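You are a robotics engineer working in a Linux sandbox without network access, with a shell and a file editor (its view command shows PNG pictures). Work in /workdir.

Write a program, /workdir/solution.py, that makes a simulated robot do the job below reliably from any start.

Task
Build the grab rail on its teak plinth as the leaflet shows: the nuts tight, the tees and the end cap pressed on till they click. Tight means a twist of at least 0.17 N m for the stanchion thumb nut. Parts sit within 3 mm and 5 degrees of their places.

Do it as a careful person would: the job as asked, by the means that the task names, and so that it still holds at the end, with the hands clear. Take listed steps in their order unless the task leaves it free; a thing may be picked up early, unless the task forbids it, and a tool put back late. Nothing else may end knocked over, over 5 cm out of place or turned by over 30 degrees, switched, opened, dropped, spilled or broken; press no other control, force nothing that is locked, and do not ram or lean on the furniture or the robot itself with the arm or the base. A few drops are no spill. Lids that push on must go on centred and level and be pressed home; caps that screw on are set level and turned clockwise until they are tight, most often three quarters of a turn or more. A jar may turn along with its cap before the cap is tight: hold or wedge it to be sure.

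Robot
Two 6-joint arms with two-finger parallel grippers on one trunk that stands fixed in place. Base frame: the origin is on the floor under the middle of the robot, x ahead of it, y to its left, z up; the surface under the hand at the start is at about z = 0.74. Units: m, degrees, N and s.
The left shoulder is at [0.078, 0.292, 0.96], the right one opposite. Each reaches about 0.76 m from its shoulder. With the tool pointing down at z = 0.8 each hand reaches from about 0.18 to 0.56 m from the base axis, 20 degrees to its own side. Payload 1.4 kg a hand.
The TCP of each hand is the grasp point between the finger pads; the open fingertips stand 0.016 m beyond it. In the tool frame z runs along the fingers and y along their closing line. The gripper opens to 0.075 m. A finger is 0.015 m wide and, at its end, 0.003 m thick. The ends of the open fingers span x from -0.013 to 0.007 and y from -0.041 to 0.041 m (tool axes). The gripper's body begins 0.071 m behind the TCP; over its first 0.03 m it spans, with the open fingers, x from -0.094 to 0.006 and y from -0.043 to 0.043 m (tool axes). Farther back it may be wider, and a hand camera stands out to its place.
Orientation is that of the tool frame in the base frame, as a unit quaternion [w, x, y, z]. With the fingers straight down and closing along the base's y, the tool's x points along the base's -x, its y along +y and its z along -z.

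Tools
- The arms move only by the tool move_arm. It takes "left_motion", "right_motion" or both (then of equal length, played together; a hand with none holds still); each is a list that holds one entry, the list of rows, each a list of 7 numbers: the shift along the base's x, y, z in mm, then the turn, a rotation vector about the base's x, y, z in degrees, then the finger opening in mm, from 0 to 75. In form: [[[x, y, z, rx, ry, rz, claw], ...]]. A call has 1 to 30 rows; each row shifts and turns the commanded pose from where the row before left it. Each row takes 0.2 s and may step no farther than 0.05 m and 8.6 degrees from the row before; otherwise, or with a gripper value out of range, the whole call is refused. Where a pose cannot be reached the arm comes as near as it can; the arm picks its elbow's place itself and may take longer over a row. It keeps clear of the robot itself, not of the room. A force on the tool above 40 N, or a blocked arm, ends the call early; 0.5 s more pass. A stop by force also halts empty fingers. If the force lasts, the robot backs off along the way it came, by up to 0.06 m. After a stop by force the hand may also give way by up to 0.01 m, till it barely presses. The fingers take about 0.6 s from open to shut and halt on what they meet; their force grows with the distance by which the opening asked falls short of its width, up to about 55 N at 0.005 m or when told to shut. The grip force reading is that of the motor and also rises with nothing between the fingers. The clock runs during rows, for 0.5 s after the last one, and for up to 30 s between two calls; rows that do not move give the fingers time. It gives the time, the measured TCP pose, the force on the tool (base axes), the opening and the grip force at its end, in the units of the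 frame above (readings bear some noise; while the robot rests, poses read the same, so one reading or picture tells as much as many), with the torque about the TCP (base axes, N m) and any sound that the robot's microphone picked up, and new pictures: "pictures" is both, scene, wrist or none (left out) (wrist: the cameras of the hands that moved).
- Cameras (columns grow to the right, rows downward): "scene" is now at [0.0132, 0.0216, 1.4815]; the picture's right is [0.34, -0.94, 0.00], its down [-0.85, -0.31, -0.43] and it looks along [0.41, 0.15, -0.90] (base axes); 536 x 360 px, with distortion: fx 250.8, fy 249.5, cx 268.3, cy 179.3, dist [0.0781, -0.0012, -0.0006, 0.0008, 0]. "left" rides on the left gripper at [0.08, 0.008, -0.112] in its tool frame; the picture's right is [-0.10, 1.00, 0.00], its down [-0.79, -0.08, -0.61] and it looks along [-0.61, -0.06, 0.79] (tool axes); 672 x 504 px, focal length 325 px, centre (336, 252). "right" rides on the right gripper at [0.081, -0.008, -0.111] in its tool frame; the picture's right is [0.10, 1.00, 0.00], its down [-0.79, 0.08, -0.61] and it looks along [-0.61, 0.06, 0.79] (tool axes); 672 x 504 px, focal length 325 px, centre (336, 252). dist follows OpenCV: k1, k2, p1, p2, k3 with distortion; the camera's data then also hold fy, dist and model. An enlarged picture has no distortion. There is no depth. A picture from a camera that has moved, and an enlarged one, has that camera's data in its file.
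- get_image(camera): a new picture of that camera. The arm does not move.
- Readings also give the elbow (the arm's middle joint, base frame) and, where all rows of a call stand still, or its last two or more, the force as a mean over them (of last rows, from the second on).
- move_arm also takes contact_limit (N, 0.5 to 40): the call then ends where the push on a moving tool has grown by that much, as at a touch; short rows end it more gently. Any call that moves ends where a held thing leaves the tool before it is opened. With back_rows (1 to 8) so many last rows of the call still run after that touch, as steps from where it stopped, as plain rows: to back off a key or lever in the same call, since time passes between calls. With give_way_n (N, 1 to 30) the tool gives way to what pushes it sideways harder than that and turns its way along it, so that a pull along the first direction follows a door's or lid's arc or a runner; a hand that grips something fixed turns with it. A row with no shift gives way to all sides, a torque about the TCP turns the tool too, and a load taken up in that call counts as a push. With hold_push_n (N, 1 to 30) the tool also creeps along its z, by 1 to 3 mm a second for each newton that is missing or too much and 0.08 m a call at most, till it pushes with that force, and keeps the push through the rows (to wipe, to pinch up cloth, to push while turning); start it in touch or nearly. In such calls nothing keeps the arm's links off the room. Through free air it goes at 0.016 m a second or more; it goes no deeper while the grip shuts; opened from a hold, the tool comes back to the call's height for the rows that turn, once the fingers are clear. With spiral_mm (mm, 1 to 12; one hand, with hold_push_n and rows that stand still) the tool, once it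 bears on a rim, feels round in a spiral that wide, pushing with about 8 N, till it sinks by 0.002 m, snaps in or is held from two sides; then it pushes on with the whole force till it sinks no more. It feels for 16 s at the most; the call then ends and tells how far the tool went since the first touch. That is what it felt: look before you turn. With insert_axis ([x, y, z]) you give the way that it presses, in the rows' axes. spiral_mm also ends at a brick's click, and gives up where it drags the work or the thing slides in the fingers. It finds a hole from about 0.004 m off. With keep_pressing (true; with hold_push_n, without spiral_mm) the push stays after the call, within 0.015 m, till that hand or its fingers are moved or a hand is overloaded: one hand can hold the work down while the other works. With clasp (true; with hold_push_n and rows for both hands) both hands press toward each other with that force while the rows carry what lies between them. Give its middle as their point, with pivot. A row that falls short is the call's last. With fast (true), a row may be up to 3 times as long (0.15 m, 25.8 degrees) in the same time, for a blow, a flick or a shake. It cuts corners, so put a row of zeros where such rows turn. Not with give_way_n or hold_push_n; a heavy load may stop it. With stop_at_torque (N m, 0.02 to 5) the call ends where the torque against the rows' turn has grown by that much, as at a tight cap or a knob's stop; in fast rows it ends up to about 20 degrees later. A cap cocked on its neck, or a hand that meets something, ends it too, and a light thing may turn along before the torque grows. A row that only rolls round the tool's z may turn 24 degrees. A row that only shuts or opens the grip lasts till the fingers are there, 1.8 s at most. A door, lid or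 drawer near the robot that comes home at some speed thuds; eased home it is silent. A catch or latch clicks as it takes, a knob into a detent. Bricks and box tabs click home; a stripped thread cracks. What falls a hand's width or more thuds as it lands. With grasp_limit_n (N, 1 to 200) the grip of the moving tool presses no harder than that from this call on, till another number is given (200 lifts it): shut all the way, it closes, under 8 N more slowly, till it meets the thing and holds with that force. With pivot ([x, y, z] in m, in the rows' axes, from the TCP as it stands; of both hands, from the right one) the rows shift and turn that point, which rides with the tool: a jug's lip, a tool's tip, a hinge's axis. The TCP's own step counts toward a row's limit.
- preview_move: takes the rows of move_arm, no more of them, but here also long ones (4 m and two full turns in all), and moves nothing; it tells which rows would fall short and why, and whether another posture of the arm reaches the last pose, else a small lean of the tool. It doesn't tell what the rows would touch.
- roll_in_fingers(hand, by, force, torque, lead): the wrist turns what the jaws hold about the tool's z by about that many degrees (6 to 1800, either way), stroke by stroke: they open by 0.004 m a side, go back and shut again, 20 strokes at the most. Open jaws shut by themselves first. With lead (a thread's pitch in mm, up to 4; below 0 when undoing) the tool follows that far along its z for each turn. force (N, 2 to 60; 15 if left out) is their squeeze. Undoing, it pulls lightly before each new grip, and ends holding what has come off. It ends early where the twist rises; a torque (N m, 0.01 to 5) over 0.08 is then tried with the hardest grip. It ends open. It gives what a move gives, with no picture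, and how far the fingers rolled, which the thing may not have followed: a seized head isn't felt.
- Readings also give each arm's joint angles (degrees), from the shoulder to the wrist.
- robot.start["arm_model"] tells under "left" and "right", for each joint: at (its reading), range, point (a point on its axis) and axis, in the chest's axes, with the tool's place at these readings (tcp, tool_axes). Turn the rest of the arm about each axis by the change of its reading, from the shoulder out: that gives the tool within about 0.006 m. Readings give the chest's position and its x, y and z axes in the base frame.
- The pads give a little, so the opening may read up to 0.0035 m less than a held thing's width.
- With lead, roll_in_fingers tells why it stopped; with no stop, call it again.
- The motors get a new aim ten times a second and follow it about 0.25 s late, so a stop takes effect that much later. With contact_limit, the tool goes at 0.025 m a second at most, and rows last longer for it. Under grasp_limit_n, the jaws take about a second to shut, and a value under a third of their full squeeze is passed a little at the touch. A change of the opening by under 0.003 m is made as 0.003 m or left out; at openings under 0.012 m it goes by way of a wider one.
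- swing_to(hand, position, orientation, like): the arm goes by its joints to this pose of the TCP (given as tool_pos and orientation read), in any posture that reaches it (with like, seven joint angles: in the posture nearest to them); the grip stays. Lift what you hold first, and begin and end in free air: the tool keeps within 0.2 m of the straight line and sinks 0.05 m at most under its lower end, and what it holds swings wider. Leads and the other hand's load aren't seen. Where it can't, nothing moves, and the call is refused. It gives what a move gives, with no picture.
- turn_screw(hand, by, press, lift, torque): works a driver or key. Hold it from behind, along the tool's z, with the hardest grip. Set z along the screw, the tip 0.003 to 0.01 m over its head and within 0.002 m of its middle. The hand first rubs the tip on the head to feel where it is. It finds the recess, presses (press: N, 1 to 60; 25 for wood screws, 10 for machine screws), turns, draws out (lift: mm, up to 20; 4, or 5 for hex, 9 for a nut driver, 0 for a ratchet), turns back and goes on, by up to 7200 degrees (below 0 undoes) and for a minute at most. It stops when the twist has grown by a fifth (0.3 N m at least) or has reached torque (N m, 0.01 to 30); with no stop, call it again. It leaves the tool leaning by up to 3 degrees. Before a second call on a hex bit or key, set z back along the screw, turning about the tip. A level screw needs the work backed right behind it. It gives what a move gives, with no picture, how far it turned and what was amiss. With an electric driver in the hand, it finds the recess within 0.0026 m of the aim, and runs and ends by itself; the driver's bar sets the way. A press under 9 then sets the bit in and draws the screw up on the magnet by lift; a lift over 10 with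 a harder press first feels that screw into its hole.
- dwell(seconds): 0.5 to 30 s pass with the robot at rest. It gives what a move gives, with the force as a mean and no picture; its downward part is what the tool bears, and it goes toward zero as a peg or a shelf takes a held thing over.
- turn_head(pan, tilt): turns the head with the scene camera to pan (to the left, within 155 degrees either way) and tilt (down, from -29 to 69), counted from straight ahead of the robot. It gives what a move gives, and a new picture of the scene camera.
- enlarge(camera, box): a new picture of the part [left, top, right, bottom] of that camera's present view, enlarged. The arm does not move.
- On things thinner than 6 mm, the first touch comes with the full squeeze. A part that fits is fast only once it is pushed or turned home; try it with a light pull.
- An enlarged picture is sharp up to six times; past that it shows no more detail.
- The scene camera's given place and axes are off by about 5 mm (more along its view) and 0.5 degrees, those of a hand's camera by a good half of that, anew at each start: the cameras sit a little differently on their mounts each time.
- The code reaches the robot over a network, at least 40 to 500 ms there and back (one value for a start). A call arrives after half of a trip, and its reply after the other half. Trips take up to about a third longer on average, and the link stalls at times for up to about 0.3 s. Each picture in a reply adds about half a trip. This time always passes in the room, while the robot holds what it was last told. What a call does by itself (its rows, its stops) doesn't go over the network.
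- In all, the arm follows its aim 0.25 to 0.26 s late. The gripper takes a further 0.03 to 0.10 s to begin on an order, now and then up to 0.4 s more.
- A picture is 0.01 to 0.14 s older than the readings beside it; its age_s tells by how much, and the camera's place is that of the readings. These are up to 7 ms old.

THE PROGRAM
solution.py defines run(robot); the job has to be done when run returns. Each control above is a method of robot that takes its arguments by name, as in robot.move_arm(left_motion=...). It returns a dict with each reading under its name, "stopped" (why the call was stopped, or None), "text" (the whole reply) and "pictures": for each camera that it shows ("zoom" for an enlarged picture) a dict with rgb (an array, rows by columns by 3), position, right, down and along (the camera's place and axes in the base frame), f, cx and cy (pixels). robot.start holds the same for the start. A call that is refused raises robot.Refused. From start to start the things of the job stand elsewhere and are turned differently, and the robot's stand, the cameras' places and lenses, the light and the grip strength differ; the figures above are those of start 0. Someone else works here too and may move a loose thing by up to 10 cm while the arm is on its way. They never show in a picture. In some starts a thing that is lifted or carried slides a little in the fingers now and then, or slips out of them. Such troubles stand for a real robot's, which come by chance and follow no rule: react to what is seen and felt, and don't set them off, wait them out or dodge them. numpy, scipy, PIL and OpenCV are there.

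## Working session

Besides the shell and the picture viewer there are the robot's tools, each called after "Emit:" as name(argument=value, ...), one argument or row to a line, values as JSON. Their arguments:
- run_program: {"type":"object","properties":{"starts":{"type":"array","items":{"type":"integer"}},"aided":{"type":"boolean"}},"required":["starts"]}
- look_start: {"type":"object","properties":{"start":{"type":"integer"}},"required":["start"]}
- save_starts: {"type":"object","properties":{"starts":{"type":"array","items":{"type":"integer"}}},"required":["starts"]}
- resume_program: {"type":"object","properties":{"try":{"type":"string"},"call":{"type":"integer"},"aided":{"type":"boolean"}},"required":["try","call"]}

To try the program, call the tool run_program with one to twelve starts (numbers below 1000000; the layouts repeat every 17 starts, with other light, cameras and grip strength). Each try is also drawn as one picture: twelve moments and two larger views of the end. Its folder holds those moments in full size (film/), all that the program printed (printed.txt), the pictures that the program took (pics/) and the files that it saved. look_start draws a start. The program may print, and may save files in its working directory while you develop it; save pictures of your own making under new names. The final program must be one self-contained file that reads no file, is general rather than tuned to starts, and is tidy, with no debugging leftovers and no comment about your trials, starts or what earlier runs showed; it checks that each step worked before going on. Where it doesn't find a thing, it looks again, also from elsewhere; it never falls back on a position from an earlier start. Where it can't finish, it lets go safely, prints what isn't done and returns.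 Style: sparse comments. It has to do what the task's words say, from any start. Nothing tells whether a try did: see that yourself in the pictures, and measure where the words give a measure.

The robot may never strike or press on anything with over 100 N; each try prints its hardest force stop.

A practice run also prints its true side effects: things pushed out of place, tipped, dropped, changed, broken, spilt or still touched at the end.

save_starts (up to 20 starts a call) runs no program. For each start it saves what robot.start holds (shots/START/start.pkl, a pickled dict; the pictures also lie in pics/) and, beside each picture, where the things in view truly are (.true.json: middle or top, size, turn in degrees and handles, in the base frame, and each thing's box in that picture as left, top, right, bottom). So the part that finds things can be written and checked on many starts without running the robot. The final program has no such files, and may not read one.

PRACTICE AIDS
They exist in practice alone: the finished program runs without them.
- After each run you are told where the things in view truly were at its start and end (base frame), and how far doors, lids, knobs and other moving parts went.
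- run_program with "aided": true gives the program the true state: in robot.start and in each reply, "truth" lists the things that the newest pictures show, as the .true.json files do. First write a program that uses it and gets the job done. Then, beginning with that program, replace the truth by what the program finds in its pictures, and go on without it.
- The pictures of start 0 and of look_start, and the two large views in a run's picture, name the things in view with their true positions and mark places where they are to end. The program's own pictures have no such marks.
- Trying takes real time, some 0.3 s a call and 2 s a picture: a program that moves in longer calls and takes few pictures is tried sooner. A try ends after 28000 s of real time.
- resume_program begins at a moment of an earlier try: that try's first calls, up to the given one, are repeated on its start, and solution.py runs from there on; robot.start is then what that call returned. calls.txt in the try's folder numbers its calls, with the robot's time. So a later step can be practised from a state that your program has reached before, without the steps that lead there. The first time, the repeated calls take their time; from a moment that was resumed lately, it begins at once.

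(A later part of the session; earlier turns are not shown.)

Emit:
run_program(
  starts=[310,311,312,313,314,315,316,206,209,213,214],
  aided=true,
)

```text
start 310: the program ran to its end; ended at 1801 s after 878 calls; force stops 0; side effects: none; picture: runs/076_start310/film.png
truly, at the start (base frame, m): teak plinth middle [0.239, 0.114, 0.763], turned -100.0 degrees; stanchion pad middle [0.245, 0.312, 0.744], turned -84.0 degrees; rail stanchion middle [0.272, 0.411, 0.773], turned -117.0 degrees; stanchion pad middle [0.24, -0.085, 0.744], turned -93.0 degrees; rail stanchion middle [0.211, -0.161, 0.773], turned -78.0 degrees; leather grip middle [0.455, 0.143, 0.769], turned 178.0 degrees; grab rail tube middle [0.398, 0.153, 0.764], turned 178.0 degrees; tee fitting middle [0.527, 0.395, 0.755], turned -28.0 degrees; tee fitting middle [0.365, -0.103, 0.755], turned -113.0 degrees; stanchion thumb nut middle [0.452, 0.284, 0.747], turned -62.0 degrees; stanchion thumb nut middle [0.397, 0.345, 0.747], turned -97.0 degrees; stanchion thumb nut middle [0.471, -0.064, 0.747], turned 178.0 degrees; stanchion thumb nut middle [0.436, -0.181, 0.747], turned -26.0 degrees; rail end cap middle [0.486, -0.157, 0.753], turned 82.0 degrees; blue vinyl bolster middle [0.275, -0.318, 0.759], turned 0.0 degrees; white vinyl pleat middle [0.36, -0.318, 0.756], turned 0.0 degrees
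truly, at the end (base frame, m): teak plinth middle [0.304, 0.114, 0.763], turned -88.0 degrees; stanchion pad middle [0.3, 0.213, 0.767], turned -88.0 degrees; rail stanchion middle [0.299, 0.213, 0.804], turned -88.0 degrees; stanchion pad middle [0.308, 0.015, 0.767], turned -88.0 degrees; rail stanchion middle [0.307, 0.014, 0.804], turned -88.0 degrees; leather grip middle [0.303, 0.114, 0.85], turned 3.0 degrees; grab rail tube middle [0.303, 0.117, 0.851], turned -178.0 degrees; tee fitting middle [0.299, 0.213, 0.842], turned -88.0 degrees; tee fitting middle [0.307, 0.014, 0.842], turned 92.0 degrees; stanchion thumb nut middle [0.25, 0.212, 0.782], turned -76.0 degrees; stanchion thumb nut middle [0.35, 0.216, 0.782], turned -129.0 degrees; stanchion thumb nut middle [0.258, 0.012, 0.782], turned 173.0 degrees; stanchion thumb nut middle [0.357, 0.016, 0.782], turned -36.0 degrees; rail end cap middle [0.308, -0.022, 0.851], turned -178.0 degrees; white vinyl pleat middle [0.36, -0.318, 0.756], turned 0.0 degrees; blue vinyl bolster middle [0.275, -0.318, 0.759], turned 0.0 degrees
Trying again, for no way to take the tee to its place.
Trying again, for no way to take the tee to its place.
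Trying again, for no way to take the tee to its place.
Trying again, for no way to take the tee to its place.
Trying again, for no way to take the tube to its place.
Trying again, for no way to take the tube to its place.
The grab rail is built.

start 311: the program ran to its end; ended at 1571 s after 773 calls; force stops 0; side effects: none; picture: runs/076_start311/film.png
truly, at the start (base frame, m): teak plinth middle [0.416, 0.147, 0.763], turned -92.0 degrees; stanchion pad middle [0.372, 0.343, 0.744], turned -85.0 degrees; rail stanchion middle [0.418, 0.409, 0.773], turned -92.0 degrees; stanchion pad middle [0.394, -0.058, 0.744], turned -96.0 degrees; rail stanchion middle [0.362, -0.162, 0.773], turned -108.0 degrees; leather grip middle [0.595, 0.199, 0.769], turned -177.0 degrees; grab rail tube middle [0.536, 0.205, 0.764], turned -177.0 degrees; tee fitting middle [0.535, 0.419, 0.755], turned 106.0 degrees; tee fitting middle [0.504, -0.145, 0.755], turned 104.0 degrees; stanchion thumb nut middle [0.653, 0.401, 0.747], turned 117.0 degrees; stanchion thumb nut middle [0.6, 0.457, 0.747], turned -71.0 degrees; stanchion thumb nut middle [0.584, -0.238, 0.747], turned 161.0 degrees; stanchion thumb nut middle [0.609, -0.067, 0.747], turned 150.0 degrees; rail end cap middle [0.621, -0.001, 0.753], turned -137.0 degrees; teal vinyl pleat middle [0.34, -0.318, 0.756], turned 0.0 degrees; blue vinyl bolster middle [0.425, -0.318, 0.759], turned 0.0 degrees
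truly, at the end (base frame, m): teak plinth middle [0.415, 0.147, 0.763], turned -92.0 degrees; stanchion pad middle [0.419, 0.246, 0.767], turned -92.0 degrees; rail stanchion middle [0.418, 0.246, 0.804], turned -92.0 degrees; stanchion pad middle [0.412, 0.047, 0.767], turned -92.0 degrees; rail stanchion middle [0.411, 0.047, 0.804], turned -92.0 degrees; leather grip middle [0.415, 0.147, 0.85], turned -2.0 degrees; grab rail tube middle [0.415, 0.149, 0.851], turned 178.0 degrees; tee fitting middle [0.418, 0.246, 0.842], turned 88.0 degrees; tee fitting middle [0.411, 0.047, 0.842], turned 88.0 degrees; stanchion thumb nut middle [0.369, 0.248, 0.782], turned 86.0 degrees; stanchion thumb nut middle [0.469, 0.245, 0.782], turned -103.0 degrees; stanchion thumb nut middle [0.462, 0.045, 0.782], turned -174.0 degrees; stanchion thumb nut middle [0.362, 0.049, 0.782], turned 156.0 degrees; rail end cap middle [0.41, 0.01, 0.851], turned -2.0 degrees; teal vinyl pleat middle [0.34, -0.318, 0.756], turned 0.0 degrees; blue vinyl bolster middle [0.425, -0.318, 0.759], turned 0.0 degrees
Trying again, for the stanchion is not where it was.
The grab rail is built.

start 312: the program ran to its end; ended at 1783 s after 862 calls; force stops 0; side effects: none; picture: runs/076_start312/film.png
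truly, at the start (base frame, m): teak plinth middle [0.287, 0.066, 0.763], turned -84.0 degrees; stanchion pad middle [0.28, 0.275, 0.744], turned -90.0 degrees; rail stanchion middle [0.297, 0.379, 0.773], turned -148.0 degrees; stanchion pad middle [0.305, -0.129, 0.744], turned -92.0 degrees; rail stanchion middle [0.266, -0.196, 0.773], turned -84.0 degrees; leather grip middle [0.481, 0.115, 0.769], turned 176.0 degrees; grab rail tube middle [0.423, 0.127, 0.764], turned 176.0 degrees; tee fitting middle [0.401, 0.329, 0.755], turned 171.0 degrees; tee fitting middle [0.474, -0.068, 0.755], turned 102.0 degrees; stanchion thumb nut middle [0.479, 0.296, 0.747], turned -76.0 degrees; stanchion thumb nut middle [0.478, 0.359, 0.747], turned -72.0 degrees; stanchion thumb nut middle [0.545, -0.257, 0.747], turned 93.0 degrees; stanchion thumb nut middle [0.46, -0.16, 0.747], turned 19.0 degrees; rail end cap middle [0.496, -0.233, 0.753], turned 10.0 degrees; tube rest middle [0.452, 0.117, 0.755], turned -94.0 degrees; blue vinyl bolster middle [0.325, -0.368, 0.759], turned 0.0 degrees
truly, at the end (base frame, m): teak plinth middle [0.299, 0.066, 0.763], turned -90.0 degrees; stanchion pad middle [0.3, 0.165, 0.767], turned -91.0 degrees; rail stanchion middle [0.299, 0.165, 0.804], turned 89.0 degrees; stanchion pad middle [0.298, -0.034, 0.767], turned -90.0 degrees; rail stanchion middle [0.298, -0.034, 0.804], turned -91.0 degrees; leather grip middle [0.299, 0.067, 0.85], turned -1.0 degrees; grab rail tube middle [0.299, 0.068, 0.851], turned 180.0 degrees; tee fitting middle [0.299, 0.165, 0.842], turned 90.0 degrees; tee fitting middle [0.298, -0.034, 0.842], turned 89.0 degrees; stanchion thumb nut middle [0.25, 0.166, 0.782], turned -168.0 degrees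; stanchion thumb nut middle [0.35, 0.165, 0.782], turned -122.0 degrees; stanchion thumb nut middle [0.348, -0.035, 0.782], turned 125.0 degrees; stanchion thumb nut middle [0.248, -0.034, 0.782], turned 68.0 degrees; rail end cap middle [0.298, -0.071, 0.851], turned 0.0 degrees; blue vinyl bolster middle [0.325, -0.368, 0.759], turned 0.0 degrees; teal vinyl pleat middle [0.24, -0.368, 0.756], turned 0.0 degrees
Trying again, for the grip has slid off the middle.
The grab rail is built.

start 313: the program ran to its end; ended at 1409 s after 718 calls; force stops 0; side effects: none; picture: runs/076_start313/film.png
truly, at the start (base frame, m): teak plinth middle [0.429, 0.027, 0.763], turned -97.0 degrees; stanchion pad middle [0.453, 0.221, 0.744], turned -91.0 degrees; rail stanchion middle [0.409, 0.319, 0.773], turned 124.0 degrees; stanchion pad middle [0.528, -0.174, 0.744], turned -98.0 degrees; rail stanchion middle [0.438, -0.248, 0.773], turned -89.0 degrees; leather grip middle [0.622, 0.028, 0.769], turned 179.0 degrees; grab rail tube middle [0.564, 0.037, 0.764], turned 179.0 degrees; tee fitting middle [0.531, 0.332, 0.755], turned -27.0 degrees; tee fitting middle [0.584, -0.27, 0.755], turned -152.0 degrees; stanchion thumb nut middle [0.646, 0.255, 0.747], turned 72.0 degrees; stanchion thumb nut middle [0.759, -0.186, 0.747], turned 155.0 degrees; stanchion thumb nut middle [0.458, -0.302, 0.747], turned 110.0 degrees; rail end cap middle [0.654, -0.191, 0.753], turned -56.0 degrees; teal vinyl pleat middle [0.39, -0.418, 0.756], turned 0.0 degrees; blue vinyl bolster middle [0.475, -0.418, 0.759], turned 0.0 degrees; tube rest middle [0.593, 0.028, 0.755], turned -91.0 degrees
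truly, at the end (base frame, m): teak plinth middle [0.429, 0.027, 0.763], turned -97.0 degrees; stanchion pad middle [0.441, 0.126, 0.767], turned -97.0 degrees; rail stanchion middle [0.441, 0.126, 0.804], turned 83.0 degrees; stanchion pad middle [0.417, -0.072, 0.767], turned -97.0 degrees; rail stanchion middle [0.416, -0.072, 0.804], turned -97.0 degrees; leather grip middle [0.428, 0.028, 0.85], turned 173.0 degrees; grab rail tube middle [0.429, 0.03, 0.851], turned 173.0 degrees; tee fitting middle [0.441, 0.126, 0.842], turned 83.0 degrees; tee fitting middle [0.416, -0.072, 0.842], turned 83.0 degrees; stanchion thumb nut middle [0.391, 0.132, 0.782], turned -88.0 degrees; stanchion thumb nut middle [0.491, 0.12, 0.782], turned 37.0 degrees; stanchion thumb nut middle [0.367, -0.066, 0.782], turned 176.0 degrees; stanchion thumb nut middle [0.466, -0.078, 0.782], turned 53.0 degrees; rail end cap middle [0.412, -0.108, 0.851], turned 173.0 degrees; teal vinyl pleat middle [0.39, -0.418, 0.756], turned 0.0 degrees; blue vinyl bolster middle [0.475, -0.418, 0.759], turned 0.0 degrees
Trying again, for the stanchion is not where it was.
The grab rail is built.

start 314: the program ran to its end; ended at 1297 s after 666 calls; force stops 0; side effects: none; picture: runs/076_start314/film.png
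truly, at the start (base frame, m): teak plinth middle [0.319, 0.079, 0.763], turned -90.0 degrees; stanchion pad middle [0.328, 0.295, 0.744], turned -71.0 degrees; rail stanchion middle [0.446, 0.351, 0.773], turned -7.0 degrees; stanchion pad middle [0.274, -0.116, 0.744], turned -94.0 degrees; rail stanchion middle [0.277, -0.188, 0.773], turned -96.0 degrees; leather grip middle [0.491, 0.075, 0.769], turned -180.0 degrees; grab rail tube middle [0.433, 0.083, 0.764], turned -180.0 degrees; tee fitting middle [0.365, 0.404, 0.755], turned 2.0 degrees; tee fitting middle [0.382, -0.117, 0.755], turned -25.0 degrees; stanchion thumb nut middle [0.509, 0.221, 0.747], turned 136.0 degrees; stanchion thumb nut middle [0.531, 0.299, 0.747], turned -172.0 degrees; stanchion thumb nut middle [0.468, -0.172, 0.747], turned -165.0 degrees; stanchion thumb nut middle [0.456, -0.225, 0.747], turned -169.0 degrees; rail end cap middle [0.404, -0.222, 0.753], turned -78.0 degrees; blue vinyl bolster middle [0.325, -0.368, 0.759], turned 0.0 degrees; teal vinyl pleat middle [0.24, -0.368, 0.756], turned 0.0 degrees
truly, at the end (base frame, m): teak plinth middle [0.317, 0.079, 0.763], turned -90.0 degrees; stanchion pad middle [0.316, 0.178, 0.767], turned -90.0 degrees; rail stanchion middle [0.316, 0.18, 0.804], turned -89.0 degrees; stanchion pad middle [0.318, -0.021, 0.767], turned -90.0 degrees; rail stanchion middle [0.318, -0.02, 0.804], turned -90.0 degrees; leather grip middle [0.317, 0.08, 0.85], turned 1.0 degrees; grab rail tube middle [0.317, 0.083, 0.851], turned -179.0 degrees; tee fitting middle [0.316, 0.179, 0.842], turned 91.0 degrees; tee fitting middle [0.318, -0.02, 0.842], turned 90.0 degrees; stanchion thumb nut middle [0.267, 0.179, 0.782], turned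 3.0 degrees; stanchion thumb nut middle [0.367, 0.179, 0.782], turned 157.0 degrees; stanchion thumb nut middle [0.268, -0.021, 0.782], turned -118.0 degrees; stanchion thumb nut middle [0.368, -0.021, 0.782], turned -140.0 degrees; rail end cap middle [0.319, -0.056, 0.851], turned 0.0 degrees; blue vinyl bolster middle [0.325, -0.368, 0.759], turned 0.0 degrees; white vinyl pleat middle [0.41, -0.368, 0.756], turned 0.0 degrees
The grab rail is built.

start 315: the program ran to its end; ended at 2015 s after 932 calls; force stops 0; side effects: none; picture: runs/076_start315/film.png
truly, at the start (base frame, m): teak plinth middle [0.258, 0.074, 0.763], turned -91.0 degrees; stanchion pad middle [0.235, 0.267, 0.744], turned -79.0 degrees; rail stanchion middle [0.206, 0.357, 0.773], turned -106.0 degrees; stanchion pad middle [0.282, -0.112, 0.744], turned -84.0 degrees; rail stanchion middle [0.216, -0.185, 0.773], turned -99.0 degrees; leather grip middle [0.441, 0.075, 0.769], turned -180.0 degrees; grab rail tube middle [0.383, 0.083, 0.764], turned -180.0 degrees; tee fitting middle [0.356, 0.292, 0.755], turned 107.0 degrees; tee fitting middle [0.329, -0.198, 0.755], turned 80.0 degrees; stanchion thumb nut middle [0.439, 0.263, 0.747], turned 10.0 degrees; stanchion thumb nut middle [0.538, 0.361, 0.747], turned 97.0 degrees; stanchion thumb nut middle [0.434, -0.187, 0.747], turned 34.0 degrees; stanchion thumb nut middle [0.552, -0.173, 0.747], turned -100.0 degrees; rail end cap middle [0.445, -0.08, 0.753], turned -33.0 degrees; tube rest middle [0.412, 0.075, 0.755], turned -90.0 degrees; blue vinyl bolster middle [0.275, -0.368, 0.759], turned 0.0 degrees
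truly, at the end (base frame, m): teak plinth middle [0.298, 0.071, 0.763], turned -90.0 degrees; stanchion pad middle [0.299, 0.17, 0.767], turned -90.0 degrees; rail stanchion middle [0.299, 0.17, 0.804], turned -90.0 degrees; stanchion pad middle [0.297, -0.028, 0.767], turned -90.0 degrees; rail stanchion middle [0.297, -0.028, 0.804], turned -90.0 degrees; leather grip middle [0.298, 0.072, 0.85], turned 1.0 degrees; grab rail tube middle [0.298, 0.073, 0.851], turned 179.0 degrees; tee fitting middle [0.299, 0.17, 0.842], turned 89.0 degrees; tee fitting middle [0.297, -0.028, 0.842], turned 89.0 degrees; stanchion thumb nut middle [0.248, 0.171, 0.782], turned -111.0 degrees; stanchion thumb nut middle [0.348, 0.171, 0.782], turned 66.0 degrees; stanchion thumb nut middle [0.347, -0.029, 0.782], turned 64.0 degrees; stanchion thumb nut middle [0.247, -0.029, 0.782], turned -51.0 degrees; rail end cap middle [0.296, -0.066, 0.851], turned 179.0 degrees; blue vinyl bolster middle [0.275, -0.368, 0.759], turned 0.0 degrees; white vinyl pleat middle [0.36, -0.368, 0.756], turned 0.0 degrees
Trying again, for the nut is not where it was.
Trying again, for no clear way for the right arm.
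The grab rail is built.

start 316: the program ran to its end; ended at 1623 s after 834 calls; force stops 0; side effects: none; picture: runs/076_start316/film.png
truly, at the start (base frame, m): teak plinth middle [0.394, 0.134, 0.763], turned -91.0 degrees; stanchion pad middle [0.392, 0.329, 0.744], turned -88.0 degrees; rail stanchion middle [0.369, 0.39, 0.773], turned -92.0 degrees; stanchion pad middle [0.425, -0.058, 0.744], turned -103.0 degrees; rail stanchion middle [0.376, -0.137, 0.773], turned -95.0 degrees; leather grip middle [0.599, 0.144, 0.769], turned -178.0 degrees; grab rail tube middle [0.541, 0.15, 0.764], turned -178.0 degrees; tee fitting middle [0.645, 0.377, 0.755], turned -53.0 degrees; tee fitting middle [0.526, -0.175, 0.755], turned 11.0 degrees; stanchion thumb nut middle [0.399, 0.448, 0.747], turned -4.0 degrees; stanchion thumb nut middle [0.502, 0.381, 0.747], turned -79.0 degrees; stanchion thumb nut middle [0.424, -0.196, 0.747], turned -18.0 degrees; stanchion thumb nut middle [0.586, -0.173, 0.747], turned -60.0 degrees; rail end cap middle [0.597, -0.099, 0.753], turned 55.0 degrees; teal vinyl pleat middle [0.34, -0.318, 0.756], turned 0.0 degrees; blue vinyl bolster middle [0.425, -0.318, 0.759], turned 0.0 degrees
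truly, at the end (base frame, m): teak plinth middle [0.394, 0.134, 0.763], turned -92.0 degrees; stanchion pad middle [0.397, 0.233, 0.767], turned -92.0 degrees; rail stanchion middle [0.397, 0.234, 0.804], turned -92.0 degrees; stanchion pad middle [0.391, 0.034, 0.767], turned -92.0 degrees; rail stanchion middle [0.39, 0.034, 0.804], turned -92.0 degrees; leather grip middle [0.394, 0.135, 0.85], turned -2.0 degrees; grab rail tube middle [0.394, 0.137, 0.851], turned 178.0 degrees; tee fitting middle [0.397, 0.234, 0.842], turned 88.0 degrees; tee fitting middle [0.39, 0.034, 0.842], turned 88.0 degrees; stanchion thumb nut middle [0.447, 0.233, 0.782], turned -57.0 degrees; stanchion thumb nut middle [0.347, 0.236, 0.782], turned -109.0 degrees; stanchion thumb nut middle [0.441, 0.033, 0.782], turned -48.0 degrees; stanchion thumb nut middle [0.341, 0.036, 0.782], turned -30.0 degrees; rail end cap middle [0.388, -0.002, 0.851], turned -2.0 degrees; teal vinyl pleat middle [0.34, -0.318, 0.756], turned 0.0 degrees; blue vinyl bolster middle [0.425, -0.318, 0.759], turned 0.0 degrees
Trying again, for the tube and its cap are not home.
The grab rail is built.

start 206: the program ran to its end; ended at 1485 s after 815 calls; force stops 0; side effects: none; picture: runs/076_start206/film.png
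truly, at the start (base frame, m): teak plinth middle [0.254, 0.108, 0.763], turned -84.0 degrees; stanchion pad middle [0.236, 0.355, 0.744], turned 94.0 degrees; rail stanchion middle [0.284, 0.441, 0.773], turned -65.0 degrees; stanchion pad middle [0.228, -0.099, 0.744], turned -79.0 degrees; rail stanchion middle [0.295, -0.171, 0.773], turned -86.0 degrees; leather grip middle [0.443, 0.108, 0.769], turned -179.0 degrees; grab rail tube middle [0.385, 0.115, 0.764], turned -179.0 degrees; tee fitting middle [0.4, 0.464, 0.755], turned 129.0 degrees; tee fitting middle [0.461, -0.212, 0.755], turned -176.0 degrees; stanchion thumb nut middle [0.45, 0.341, 0.747], turned -135.0 degrees; stanchion thumb nut middle [0.421, 0.395, 0.747], turned 21.0 degrees; stanchion thumb nut middle [0.419, -0.063, 0.747], turned 32.0 degrees; stanchion thumb nut middle [0.504, -0.123, 0.747], turned -24.0 degrees; rail end cap middle [0.333, -0.082, 0.753], turned 12.0 degrees; tube rest middle [0.414, 0.107, 0.755], turned -89.0 degrees; grab rail leaflet middle [0.616, 0.179, 0.873], turned -99.0 degrees
truly, at the end (base frame, m): teak plinth middle [0.303, 0.107, 0.763], turned -88.0 degrees; stanchion pad middle [0.299, 0.207, 0.767], turned 92.0 degrees; rail stanchion middle [0.299, 0.207, 0.804], turned -88.0 degrees; stanchion pad middle [0.306, 0.008, 0.767], turned -88.0 degrees; rail stanchion middle [0.307, 0.008, 0.804], turned -88.0 degrees; leather grip middle [0.303, 0.109, 0.85], turned 2.0 degrees; grab rail tube middle [0.303, 0.111, 0.851], turned 1.0 degrees; tee fitting middle [0.299, 0.207, 0.842], turned 92.0 degrees; tee fitting middle [0.307, 0.008, 0.842], turned 92.0 degrees; stanchion thumb nut middle [0.249, 0.205, 0.782], turned 133.0 degrees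; stanchion thumb nut middle [0.349, 0.209, 0.782], turned -28.0 degrees; stanchion thumb nut middle [0.257, 0.005, 0.782], turned 61.0 degrees; stanchion thumb nut middle [0.356, 0.009, 0.782], turned -14.0 degrees; rail end cap middle [0.309, -0.029, 0.851], turned -178.0 degrees; white vinyl pleat middle [0.36, -0.318, 0.756], turned 0.0 degrees; blue vinyl bolster middle [0.275, -0.318, 0.759], turned 0.0 degrees
The grab rail is built.

start 209: the program ran to its end; ended at 1952 s after 968 calls; force stops 0; side effects: none; picture: runs/076_start209/film.png
truly, at the start (base frame, m): teak plinth middle [0.416, 0.147, 0.763], turned -92.0 degrees; stanchion pad middle [0.372, 0.343, 0.744], turned -85.0 degrees; rail stanchion middle [0.418, 0.409, 0.773], turned -92.0 degrees; stanchion pad middle [0.394, -0.058, 0.744], turned -96.0 degrees; rail stanchion middle [0.362, -0.162, 0.773], turned -108.0 degrees; leather grip middle [0.595, 0.199, 0.769], turned -177.0 degrees; grab rail tube middle [0.536, 0.205, 0.764], turned -177.0 degrees; tee fitting middle [0.535, 0.419, 0.755], turned 106.0 degrees; tee fitting middle [0.504, -0.145, 0.755], turned 104.0 degrees; stanchion thumb nut middle [0.6, 0.457, 0.747], turned -71.0 degrees; stanchion thumb nut middle [0.584, -0.238, 0.747], turned 161.0 degrees; stanchion thumb nut middle [0.609, -0.067, 0.747], turned 150.0 degrees; rail end cap middle [0.621, -0.001, 0.753], turned -137.0 degrees; teal vinyl pleat middle [0.34, -0.318, 0.756], turned 0.0 degrees; blue vinyl bolster middle [0.425, -0.318, 0.759], turned 0.0 degrees; tube rest middle [0.566, 0.198, 0.755], turned -87.0 degrees
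truly, at the end (base frame, m): teak plinth middle [0.416, 0.147, 0.763], turned -92.0 degrees; stanchion pad middle [0.419, 0.246, 0.767], turned -92.0 degrees; rail stanchion middle [0.419, 0.246, 0.804], turned -92.0 degrees; stanchion pad middle [0.412, 0.046, 0.767], turned -92.0 degrees; rail stanchion middle [0.412, 0.048, 0.804], turned -92.0 degrees; leather grip middle [0.415, 0.147, 0.85], turned -1.0 degrees; grab rail tube middle [0.415, 0.149, 0.851], turned 178.0 degrees; tee fitting middle [0.419, 0.246, 0.842], turned 88.0 degrees; tee fitting middle [0.412, 0.047, 0.842], turned 88.0 degrees; stanchion thumb nut middle [0.369, 0.248, 0.782], turned 104.0 degrees; stanchion thumb nut middle [0.469, 0.245, 0.782], turned -104.0 degrees; stanchion thumb nut middle [0.462, 0.045, 0.782], turned -169.0 degrees; stanchion thumb nut middle [0.362, 0.048, 0.782], turned 63.0 degrees; rail end cap middle [0.411, 0.01, 0.851], turned -2.0 degrees; teal vinyl pleat middle [0.34, -0.318, 0.756], turned 0.0 degrees; blue vinyl bolster middle [0.425, -0.318, 0.759], turned 0.0 degrees
Trying again, for stopped in row 6 (right hand): the held thing left the tool; the commanded pose is now the measured one.
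Trying again, for the nut is not where it was.
Trying again, for stopped in row 5 (left hand): the held thing left the tool; the commanded pose is now the measured one.
Trying again, for the grip does not go between the tees.
The grab rail is built.

start 213: the program ran to its end; ended at 1733 s after 876 calls; force stops 0; side effects: none; picture: runs/076_start213/film.png
truly, at the start (base frame, m): teak plinth middle [0.258, 0.073, 0.763], turned -91.0 degrees; stanchion pad middle [0.235, 0.267, 0.744], turned -79.0 degrees; rail stanchion middle [0.206, 0.356, 0.773], turned -106.0 degrees; stanchion pad middle [0.282, -0.112, 0.744], turned -84.0 degrees; rail stanchion middle [0.216, -0.185, 0.773], turned -99.0 degrees; leather grip middle [0.441, 0.075, 0.769], turned -180.0 degrees; grab rail tube middle [0.383, 0.083, 0.764], turned -180.0 degrees; tee fitting middle [0.356, 0.292, 0.755], turned 107.0 degrees; tee fitting middle [0.329, -0.199, 0.755], turned 80.0 degrees; stanchion thumb nut middle [0.439, 0.263, 0.747], turned 10.0 degrees; stanchion thumb nut middle [0.538, 0.361, 0.747], turned 97.0 degrees; stanchion thumb nut middle [0.434, -0.187, 0.747], turned 34.0 degrees; stanchion thumb nut middle [0.552, -0.173, 0.747], turned -100.0 degrees; rail end cap middle [0.445, -0.08, 0.753], turned -33.0 degrees; tube rest middle [0.412, 0.075, 0.755], turned -90.0 degrees; blue vinyl bolster middle [0.275, -0.368, 0.759], turned 0.0 degrees
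truly, at the end (base frame, m): teak plinth middle [0.299, 0.072, 0.763], turned -90.0 degrees; stanchion pad middle [0.298, 0.171, 0.767], turned -90.0 degrees; rail stanchion middle [0.299, 0.171, 0.804], turned -90.0 degrees; stanchion pad middle [0.299, -0.028, 0.767], turned -90.0 degrees; rail stanchion middle [0.299, -0.028, 0.804], turned -90.0 degrees; leather grip middle [0.299, 0.072, 0.85], turned 0.0 degrees; grab rail tube middle [0.3, 0.074, 0.851], turned -180.0 degrees; tee fitting middle [0.299, 0.171, 0.842], turned 90.0 degrees; tee fitting middle [0.299, -0.028, 0.842], turned 90.0 degrees; stanchion thumb nut middle [0.249, 0.172, 0.782], turned -100.0 degrees; stanchion thumb nut middle [0.349, 0.172, 0.782], turned 48.0 degrees; stanchion thumb nut middle [0.349, -0.028, 0.782], turned 67.0 degrees; stanchion thumb nut middle [0.249, -0.028, 0.782], turned -29.0 degrees; rail end cap middle [0.3, -0.065, 0.851], turned -180.0 degrees; blue vinyl bolster middle [0.275, -0.368, 0.759], turned 0.0 degrees; white vinyl pleat middle [0.36, -0.368, 0.756], turned 0.0 degrees
Trying again, for the nut is not where it was.
The grab rail is built.

start 214: the program ran to its end; ended at 1795 s after 857 calls; force stops 1, the hardest at 40 N; side effects: none; picture: runs/076_start214/film.png
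truly, at the start (base frame, m): teak plinth middle [0.394, 0.134, 0.763], turned -91.0 degrees; stanchion pad middle [0.392, 0.329, 0.744], turned -88.0 degrees; rail stanchion middle [0.369, 0.39, 0.773], turned -92.0 degrees; stanchion pad middle [0.425, -0.058, 0.744], turned -103.0 degrees; rail stanchion middle [0.377, -0.137, 0.773], turned -95.0 degrees; leather grip middle [0.599, 0.144, 0.769], turned -178.0 degrees; grab rail tube middle [0.541, 0.15, 0.764], turned -178.0 degrees; tee fitting middle [0.644, 0.377, 0.755], turned -53.0 degrees; tee fitting middle [0.526, -0.175, 0.755], turned 11.0 degrees; stanchion thumb nut middle [0.399, 0.448, 0.747], turned -4.0 degrees; stanchion thumb nut middle [0.424, -0.196, 0.747], turned -18.0 degrees; stanchion thumb nut middle [0.586, -0.173, 0.747], turned -60.0 degrees; rail end cap middle [0.597, -0.099, 0.753], turned 55.0 degrees; teal vinyl pleat middle [0.34, -0.318, 0.756], turned 0.0 degrees; blue vinyl bolster middle [0.425, -0.318, 0.759], turned 0.0 degrees; backrest backer middle [0.42, -0.605, 0.754], turned -90.0 degrees
truly, at the end (base frame, m): teak plinth middle [0.393, 0.134, 0.763], turned -91.0 degrees; stanchion pad middle [0.394, 0.233, 0.767], turned -91.0 degrees; rail stanchion middle [0.396, 0.234, 0.804], turned -91.0 degrees; stanchion pad middle [0.391, 0.034, 0.767], turned -91.0 degrees; rail stanchion middle [0.39, 0.035, 0.804], turned -92.0 degrees; leather grip middle [0.393, 0.134, 0.85], turned -1.0 degrees; grab rail tube middle [0.393, 0.137, 0.851], turned 178.0 degrees; tee fitting middle [0.396, 0.234, 0.842], turned 89.0 degrees; tee fitting middle [0.39, 0.035, 0.842], turned 88.0 degrees; stanchion thumb nut middle [0.445, 0.233, 0.782], turned -56.0 degrees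; stanchion thumb nut middle [0.345, 0.235, 0.782], turned -110.0 degrees; stanchion thumb nut middle [0.441, 0.033, 0.782], turned -49.0 degrees; stanchion thumb nut middle [0.341, 0.035, 0.782], turned -31.0 degrees; rail end cap middle [0.389, -0.002, 0.851], turned -2.0 degrees; teal vinyl pleat middle [0.34, -0.318, 0.756], turned 0.0 degrees; blue vinyl bolster middle [0.425, -0.318, 0.759], turned 0.0 degrees
Trying again, for the stanchion is not where it was.
Trying again, for no clear way for the left arm.
Trying again, for stopped in row 29 (left hand): the force on the tool passed its limit at 40 N (the readings are from after the stop); the commanded pose is now the measured one.
Trying again, for the grip does not go between the tees.
The grab rail is built.
```

```bash
cd /workdir && cp bak/solution_075.py solution.py
for r in runs/076_*; do echo "== $r"; grep -h "TROUBLE\|RESULT" $r/notes.txt | cut -c1-230; done
```

```text
== runs/076_start206
[815 1484s] RESULT 0.75 [   0.1 -123.5  112.7]
== runs/076_start209
[408 812s] TROUBLE fasten Stopped stopped in row 6 (right hand): the held thing left the tool; the commanded pose is now the measured one @ fasten>set_nut>bring>travel>follow>play>stop 
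[444 906s] TROUBLE fasten Missing the nut is not where it was @ fasten>set_nut>bring>fetch>pick 
[567 1217s] TROUBLE set_tee Stopped stopped in row 5 (left hand): the held thing left the tool; the commanded pose is now the measured one @ set_tee>bring>fetch>put_down>travel>follow>play>stop 
[765 1580s] TROUBLE hold_grip Failed the grip does not go between the tees @ hold_grip>steady_grip 
[968 1952s] RESULT -0.125 [  -0.1 -123.9  112.3]
== runs/076_start213
[235 489s] TROUBLE fasten Missing the nut is not where it was @ fasten>set_nut>bring>fetch>pick 
[876 1733s] RESULT 0.125 [   0.1 -125.6  111.9]
== runs/076_start214
[94 173s] TROUBLE lay Missing the stanchion is not where it was @ lay>bring>fetch>pick 
[476 1039s] TROUBLE set_tee Failed no clear way for the left arm @ set_tee>bring>fetch>approach>travel>route>route 
[508 1129s] TROUBLE set_tee Stopped stopped in row 29 (left hand): the force on the tool passed its limit at 40 N (the readings are from after the stop); the commanded pose is now the measured one @ set_tee>bring>fetch>approach>tr
[681 1462s] TROUBLE hold_grip Failed the grip does not go between the tees @ hold_grip>steady_grip 
[857 1795s] RESULT 0.25 [   0.1 -123.5  112.2]
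== runs/076_start310
[558 1101s] TROUBLE set_tee Failed no way to take the tee to its place @ set_tee>bring>fetch>plan 
[575 1148s] TROUBLE set_tee Failed no way to take the tee to its place @ set_tee>bring>fetch>plan 
[591 1197s] TROUBLE set_tee Failed no way to take the tee to its place @ set_tee>bring>fetch>plan 
[607 1247s] TROUBLE set_tee Failed no way to take the tee to its place @ set_tee>bring>fetch>plan 
[717 1476s] TROUBLE thread_tube Failed no way to take the tube to its place @ thread_tube>start_tube>bring>fetch>plan 
[730 1521s] TROUBLE thread_tube Failed no way to take the tube to its place @ thread_tube>start_tube>bring>fetch>plan 
[876 1801s] RESULT -0.25 [   0.1 -125.2  111.8]
== runs/076_start311
[80 144s] TROUBLE lay Missing the stanchion is not where it was @ lay>bring>fetch>approach 
[773 1570s] RESULT -0.125 [  -0.  -123.8  112.2]
== runs/076_start312
[823 1710s] RESULT -2.5 [   0.2 -125.4  112.1]
[823 1710s] TROUBLE finish Failed the grip has slid off the middle @ finish 
[862 1782s] RESULT 0.5 [   0.2 -125.5  112.1]
== runs/076_start313
[111 190s] TROUBLE lay Missing the stanchion is not where it was @ lay>bring>fetch>pick 
[718 1409s] RESULT 0.75 [  -0.1 -123.5  112.3]
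== runs/076_start314
[666 1297s] RESULT -0.125 [   0.3 -123.5  113.1]
== runs/076_start315
[241 528s] TROUBLE fasten Missing the nut is not where it was @ fasten>set_nut>bring>fetch>pick 
[488 1102s] TROUBLE fasten Failed no clear way for the right arm @ fasten>set_nut>bring>travel>route>route 
[932 2014s] RESULT 0.5 [   0.1 -125.5  111.6]
== runs/076_start316
[807 1580s] RESULT 1.5 [  -0.2 -120.1  111.5]
[807 1580s] TROUBLE finish Failed the tube and its cap are not home @ finish 
[834 1622s] RESULT 0.625 [  -0.3 -122.9  111.1]
```

```bash
cd /workdir && cat src/e_world.py
```

```text
# ---------------------------------------------------------------- the things and the room

class Kind:
    """A sort of thing: the ways it can lie, and where fingers may pinch it.

    rests: (pose on a level top, period of its turn there), the handiest last; tumbles: the same, as after a fall.
    pinches: (point, axis, width, place between the fingers); the fingers close along that axis or, on a round thing, across it."""

    def __init__(self, name, shape, rests, pinches=(), round_=False, tumbles=(), squeeze=200, bias=0.15, weight=0.0):
        self.name, self.shape, self.usual, self.rests, self.pinches = name, shape, rests, [*tumbles, *rests], pinches
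        self.round, self.squeeze, self.bias, self.weight = round_, squeeze, bias, weight


def lying(height, axis, degrees):
    return shift(z=height * MM) @ turn(axis, degrees)


FLAT = np.eye(4)
KINDS = {kind.name: kind for kind in [
    Kind('plinth', PLINTH, [(FLAT, 180)]),
    Kind('rest', REST, [(FLAT, 180)]),
    Kind('leaflet', LEAFLET, [(FLAT, 180)]),
    Kind('pad', PAD, [(FLAT, 180)], [((x, 0, 4), EY, 42, (0, 13)) for x in (0, -14, 14, -28, 28)]),
    Kind('stanchion', STANCHION, [(FLAT, 180)], [((0, 0, 48), EZ, 22, (-2, 2))], True, [(lying(19.3, EX, 97.5), 360)]),
    Kind('nut', NUT, [(FLAT, 0)], [((0, 0, h), EZ, 24.6, (0, z)) for h, z in ((9, 8.5), (9, 11.5), (11, 13))], True,
         [(lying(14, EY, 180), 0), (lying(12.45, EY, 90), 360)], bias=1.5),
    Kind('tee', TEE, [(lying(15, EY, 90), 360), (lying(35, EY, 0), 180)], [((0, 0, 0), EY, 40, (-3, 3)), ((0, 0, -10), EZ, 50, (-3, 3))], False,
         [(lying(20, EX, 90), 360)]),
    Kind('cap', CAP, [(FLAT, 0)], [((0, 0, 9), EZ, 29, (-1, 10))], True, [(lying(25.3, EY, 180), 0), (lying(14.5, EY, 90), 360)], 40),
    Kind('grip', GRIP, [(lying(16, EY, 0), 180)], [((0, y, 0), EY, 32, (-2, 5)) for y in (-25, -12, -36, 0, 12, 25, 36)], True, squeeze=20),
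    Kind('tube', TUBE, [(lying(12.5, EX, 0.7), 360)], [((0, y, 0), EY, 22, (-2, 7)) for y in (-112, -100, -124, -88, -136, -76, -64)], True,
         bias=0.5, weight=3.7),
]}


class Thing:
    """A thing on the table, in a hand (grip: its pose in the tool frame) or on the plinth (seat: its pose there)."""

    def __init__(self, name, T):
        self.name, self.kind, self.shape = name, KINDS[name], KINDS[name].shape
        self.pose, self.origin, self.grip, self.seat, self.share = T, T, None, None, 0.0

    @property
    def middle(self):
        return apply(self.pose, self.shape.middle)


class Grasp:
    """A tool pose in a thing's frame; drawn back by over, the fingertips are clear of the thing."""

    def __init__(self, tool, width, cost, over=0.0):
        self.tool, self.width, self.cost, self.over = tool, width, cost, over
        self.opening = min(75, width + 15)


def pointing(closing, pitch=0.0):
    """Tool orientation with the fingers closing along a level line; pitch leans the hand toward its camera's side."""
    return turn(EZ, heading(closing) - 90) @ turn(EY, 180 - pitch)


def grasps(kind, T):
    """The ways to pinch a thing that lies at T. The fingers close level, or rolled a little about a lying round thing."""
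    floor, top = np.sort(apply(T, kind.shape.points)[:, 2])[[0, -1]]
    found = []
    for rank, (point, axis, width, (x, z)) in enumerate(kind.pinches):
        axis = T[:3, :3] @ axis
        if kind.round and abs(axis[2]) > 0.95:
            lines = [(rot(EZ * a * DEG) @ EY, 0) for a in range(0, 360, 10)]
        elif abs(axis[2]) > 0.3:
            lines = []
        elif kind.round:
            lines = [(side * np.cross(axis, EZ), roll) for side in SIDES for roll in range(-30, 31, 10)]
        else:
            lines = [(side * axis, 0) for side in SIDES]
        for (line, roll), pitch in itertools.product(lines, (*range(-40, 41, 5), 44, 47, 50, 52, 54, 55.5)):
            tool = shift(*apply(T, np.multiply(point, MM))) @ turn(axis, roll) @ pointing(line, pitch) @ shift(-x * MM, 0, -z * MM)
            tool[2, 3] += max(0, floor + 1.0 * MM - apply(tool, FINGERTIPS)[:, 2].min())
            over = (top + 7 * MM - apply(tool, FINGERTIPS)[:, 2].min()) / -tool[2, 2]
            # With its camera behind it, a hand can push the tube farther.
            ahead = kind.name == 'tube' and tool[:3, 0] @ axis < 0
            found.append(Grasp(inv(T) @ tool, width, (pitch / 25) ** 2 + (roll / 15) ** 2 + kind.bias * rank + 8 * ahead, over))
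    return found


def hand_parts(arm, claw):
    """The shapes of a hand and their poses in its tool frame."""
    return ([(shape, shift(y=side * claw / 2 * MM)) for shape, side in zip(FINGERS, SIDES)]
            + [(PALM, FLAT), (LENS, arm.mount)])


def link_points(points):
    """The middles of balls that cover an arm, whose forearm begins with a bracket that stands out from the elbow."""
    shoulder, elbow, knuckle = (points[..., k:k + 1, :] for k in (1, 2, 3))
    side = np.cross(elbow - shoulder, knuckle - elbow)
    side /= np.linalg.norm(side, axis=-1, keepdims=True)
    out = np.cross(knuckle - elbow, side)
    bend = elbow + 0.057 * (knuckle - elbow) + 0.231 * out
    return np.concatenate([(shoulder + elbow) / 2, elbow, bend + 0.04 * out + np.array([[-25 * MM], [25 * MM]]) * side,
                           bend + (knuckle - bend) * np.linspace(0.2, 1, 5)[:, None], points[..., 4:6, :]], -2)


class World:
    def __init__(self, arms):
        self.arms, self.things, self.clutter, self.upset = arms, [], [], False
        self.corner = np.array([0.22, 0.34])
        # How far from where the head sees things the hands find them.
        self.skew = np.zeros(3)

    def all(self, name):
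        return [thing for thing in self.things if thing.name == name]

    def one(self, name):
        if not self.all(name):
            raise Missing(f'no {name} is to be seen')
        return self.all(name)[0]

    @property
    def plinth(self):
        return self.one('plinth')

    def mounted(self):
        return [thing for thing in self.things if thing.seat is not None]

    def ways(self, kind):
        """The ways in which a thing may be lying."""
        return kind.rests if self.upset else kind.usual

    def floor(self, point):
        """The height of the plinth or the table under a point."""
        x, y, _ = np.abs(apply(inv(self.plinth.pose), point))
        return TABLE + PLINTH_TOP * MM * (x < 72 * MM and y < 140 * MM)

    def settle(self):
        """Moves what is mounted with the plinth, and what is held with its hand."""
        for thing in self.mounted():
            thing.pose = self.plinth.pose @ thing.seat
        for arm in self.arms:
            if arm.load:
                arm.load.pose = arm.tool() @ arm.load.grip

    def obstacles(self, arm, skip=(), alone=False):
        """Shapes, poses and the room to leave round them."""
        self.settle()
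        found = [(ROBOT_PLATE, FLAT, 6 * MM), (ROBOT_MAST, FLAT, 6 * MM), (STAIR, shift(*self.corner, TABLE), 12 * MM)]
        found += [(thing.shape, thing.pose, 10 * MM if thing.name == 'leaflet' else 0.0)
                  for thing in self.things if thing is not arm.load and thing not in skip]
        found += [(shape, shift(*self.skew), 3 * MM) for shape in self.clutter]
        for other in self.arms:
            if other is not arm and not alone:
                found += self.arm_shapes(other, other.q, other.claw)
        return found

    def arm_shapes(self, arm, q, claw):
        tool, points = arm.true_chain(q)
        return ([(shape, tool @ T, 6 * MM) for shape, T in hand_parts(arm, claw)]
                + [(BALL, pose(point), 0.0) for point in link_points(points)])

    def clearance(self, arm, q, claw, obstacles, load=None, most=30 * MM):
        """For rows of joint angles, the least distance from the arm and its load (shape, grip) to anything; with no claw, fingers aside."""
        tool, points = arm.true_chain(np.atleast_2d(q))
        parts = (hand_parts(arm, 0)[2:] if claw is None else hand_parts(arm, claw)) + ([load] if load else [])
        skin = np.vstack([apply(T, shape.skin) for shape, T in parts])
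        links = link_points(points)
        P = np.concatenate([skin @ tool[:, :3, :3].transpose(0, 2, 1) + tool[:, None, :3, 3], links], 1)
        radius = np.concatenate([np.full(len(shape.skin), 3 * MM if shape in (PALM, LENS) else 0) for shape, _ in parts]
                                + [np.full(links.shape[1], 48 * MM)])
        least = np.minimum(P[..., 2] - TABLE - radius, most)
        low, high = P.min(1), P.max(1)
        for shape, T, room in obstacles:
            corners = apply(T, box(*zip(shape.low / MM, shape.high / MM)))
            a, b = corners.min(0) - room - most, corners.max(0) + room + most
            rows = np.flatnonzero(np.all((high > a - 48 * MM) & (low < b + 48 * MM), 1))
            row, column = np.nonzero(np.all((P[rows] + radius[:, None] > a) & (P[rows] - radius[:, None] < b), -1))
            if len(row):
                row = rows[row]
                near = apply(inv(T), P[row, column])
                distance = np.min([solid.distance(near) for solid in shape.solids], 0) - room - radius[column]
                least[row, column] = np.minimum(least[row, column], distance)
        # The robot keeps its hands off its own plate by the poses that it reads.
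        read, skin = arm.chain(np.atleast_2d(q))[0], np.vstack([apply(arm.mount, LENS.points), PALM.skin[::3]])
        plate = ROBOT_PLATE.solids[0].distance(skin @ read[:, :3, :3].transpose(0, 2, 1) + read[:, None, :3, 3])
        return np.minimum(least.min(1), plate.min(1) - 4 * MM)

    def from_body(self, arm, q):
        """For rows of joint angles, the distance from the robot's plate; the least where the arm is too short."""
        return np.where(np.isnan(q[:, 2]), -np.inf, self.clearance(arm, np.nan_to_num(q), None, [(ROBOT_PLATE, FLAT, 6 * MM)]))

    def route(self, arm, goal, margin=14 * MM):
        """Joint waypoints to the goal that keep clear of everything, as low as that allows."""
        start, obstacles = arm.middle(), self.obstacles(arm)
        load = (arm.load.shape, arm.load.grip) if arm.load else None
        claw = arm.width if arm.load else max(arm.claw, arm.width)
        ends = self.clearance(arm, [start, goal], claw, obstacles, load) - 1.5 * MM

        def raised(q, height):
            up = arm.solve(shift(z=height) @ arm.true_chain(q)[0])
            return np.clip(up if up[2] > min(EASY * DEG, q[2]) else q - np.eye(6)[1] * height / 0.6, arm.limits[0] + 4 * DEG, arm.limits[1] - 4 * DEG)

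        def detours():
            yield []
            for height in np.array([25, 50, 75, 105, 140, 190]) * MM:
                level = max(arm.true_chain(q)[0][2, 3] for q in (start, goal))
                rise = [level + height - arm.true_chain(q)[0][2, 3] - 25 * MM for q in (start, goal)]
                yield [raised(q, h) for q, h in zip((start, goal), rise) if h > 5 * MM]
            random = np.random.default_rng(0)
            for trial in range(600):
                up = [raised(q, random.uniform(0, 0.1)) if trial % 3 else q + random.normal(size=6) * 6 * DEG for q in (start, goal)]
                via = (up[0] + up[1]) / 2 + (np.array([0, -12, -5, 0, 0, 0]) + random.normal(size=6) * (8 + trial / 15)) * DEG
                vias = [via] if trial % 2 else [np.r_[via[:5], q[5]] for q in up]
                yield [q for q in (up[0], *vias, up[1]) if arm.room(q) > 2]

        for detour in detours():
            waypoints = [start, *detour, goal]
            if np.isnan(waypoints).any():
                continue
            path = np.vstack([start, arm.steps(waypoints, 14, 4)])
            run = np.r_[0, np.cumsum(np.linalg.norm(np.diff(arm.chain(path)[0][:, :3, 3], axis=0), axis=1))]
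            need = np.minimum(margin, np.minimum(ends[0] + 0.2 * run, ends[1] + 0.2 * (run[-1] - run)))
            if all((self.clearance(arm, path[k::4], claw, obstacles, load) >= need[k::4]).all() for k in (2, 0, 1, 3) if len(path) > k):
                return waypoints[1:]
        if margin > 6 * MM:
            return self.route(arm, goal, 5 * MM)
        raise Failed(f'no clear way for the {arm.name} arm')
```

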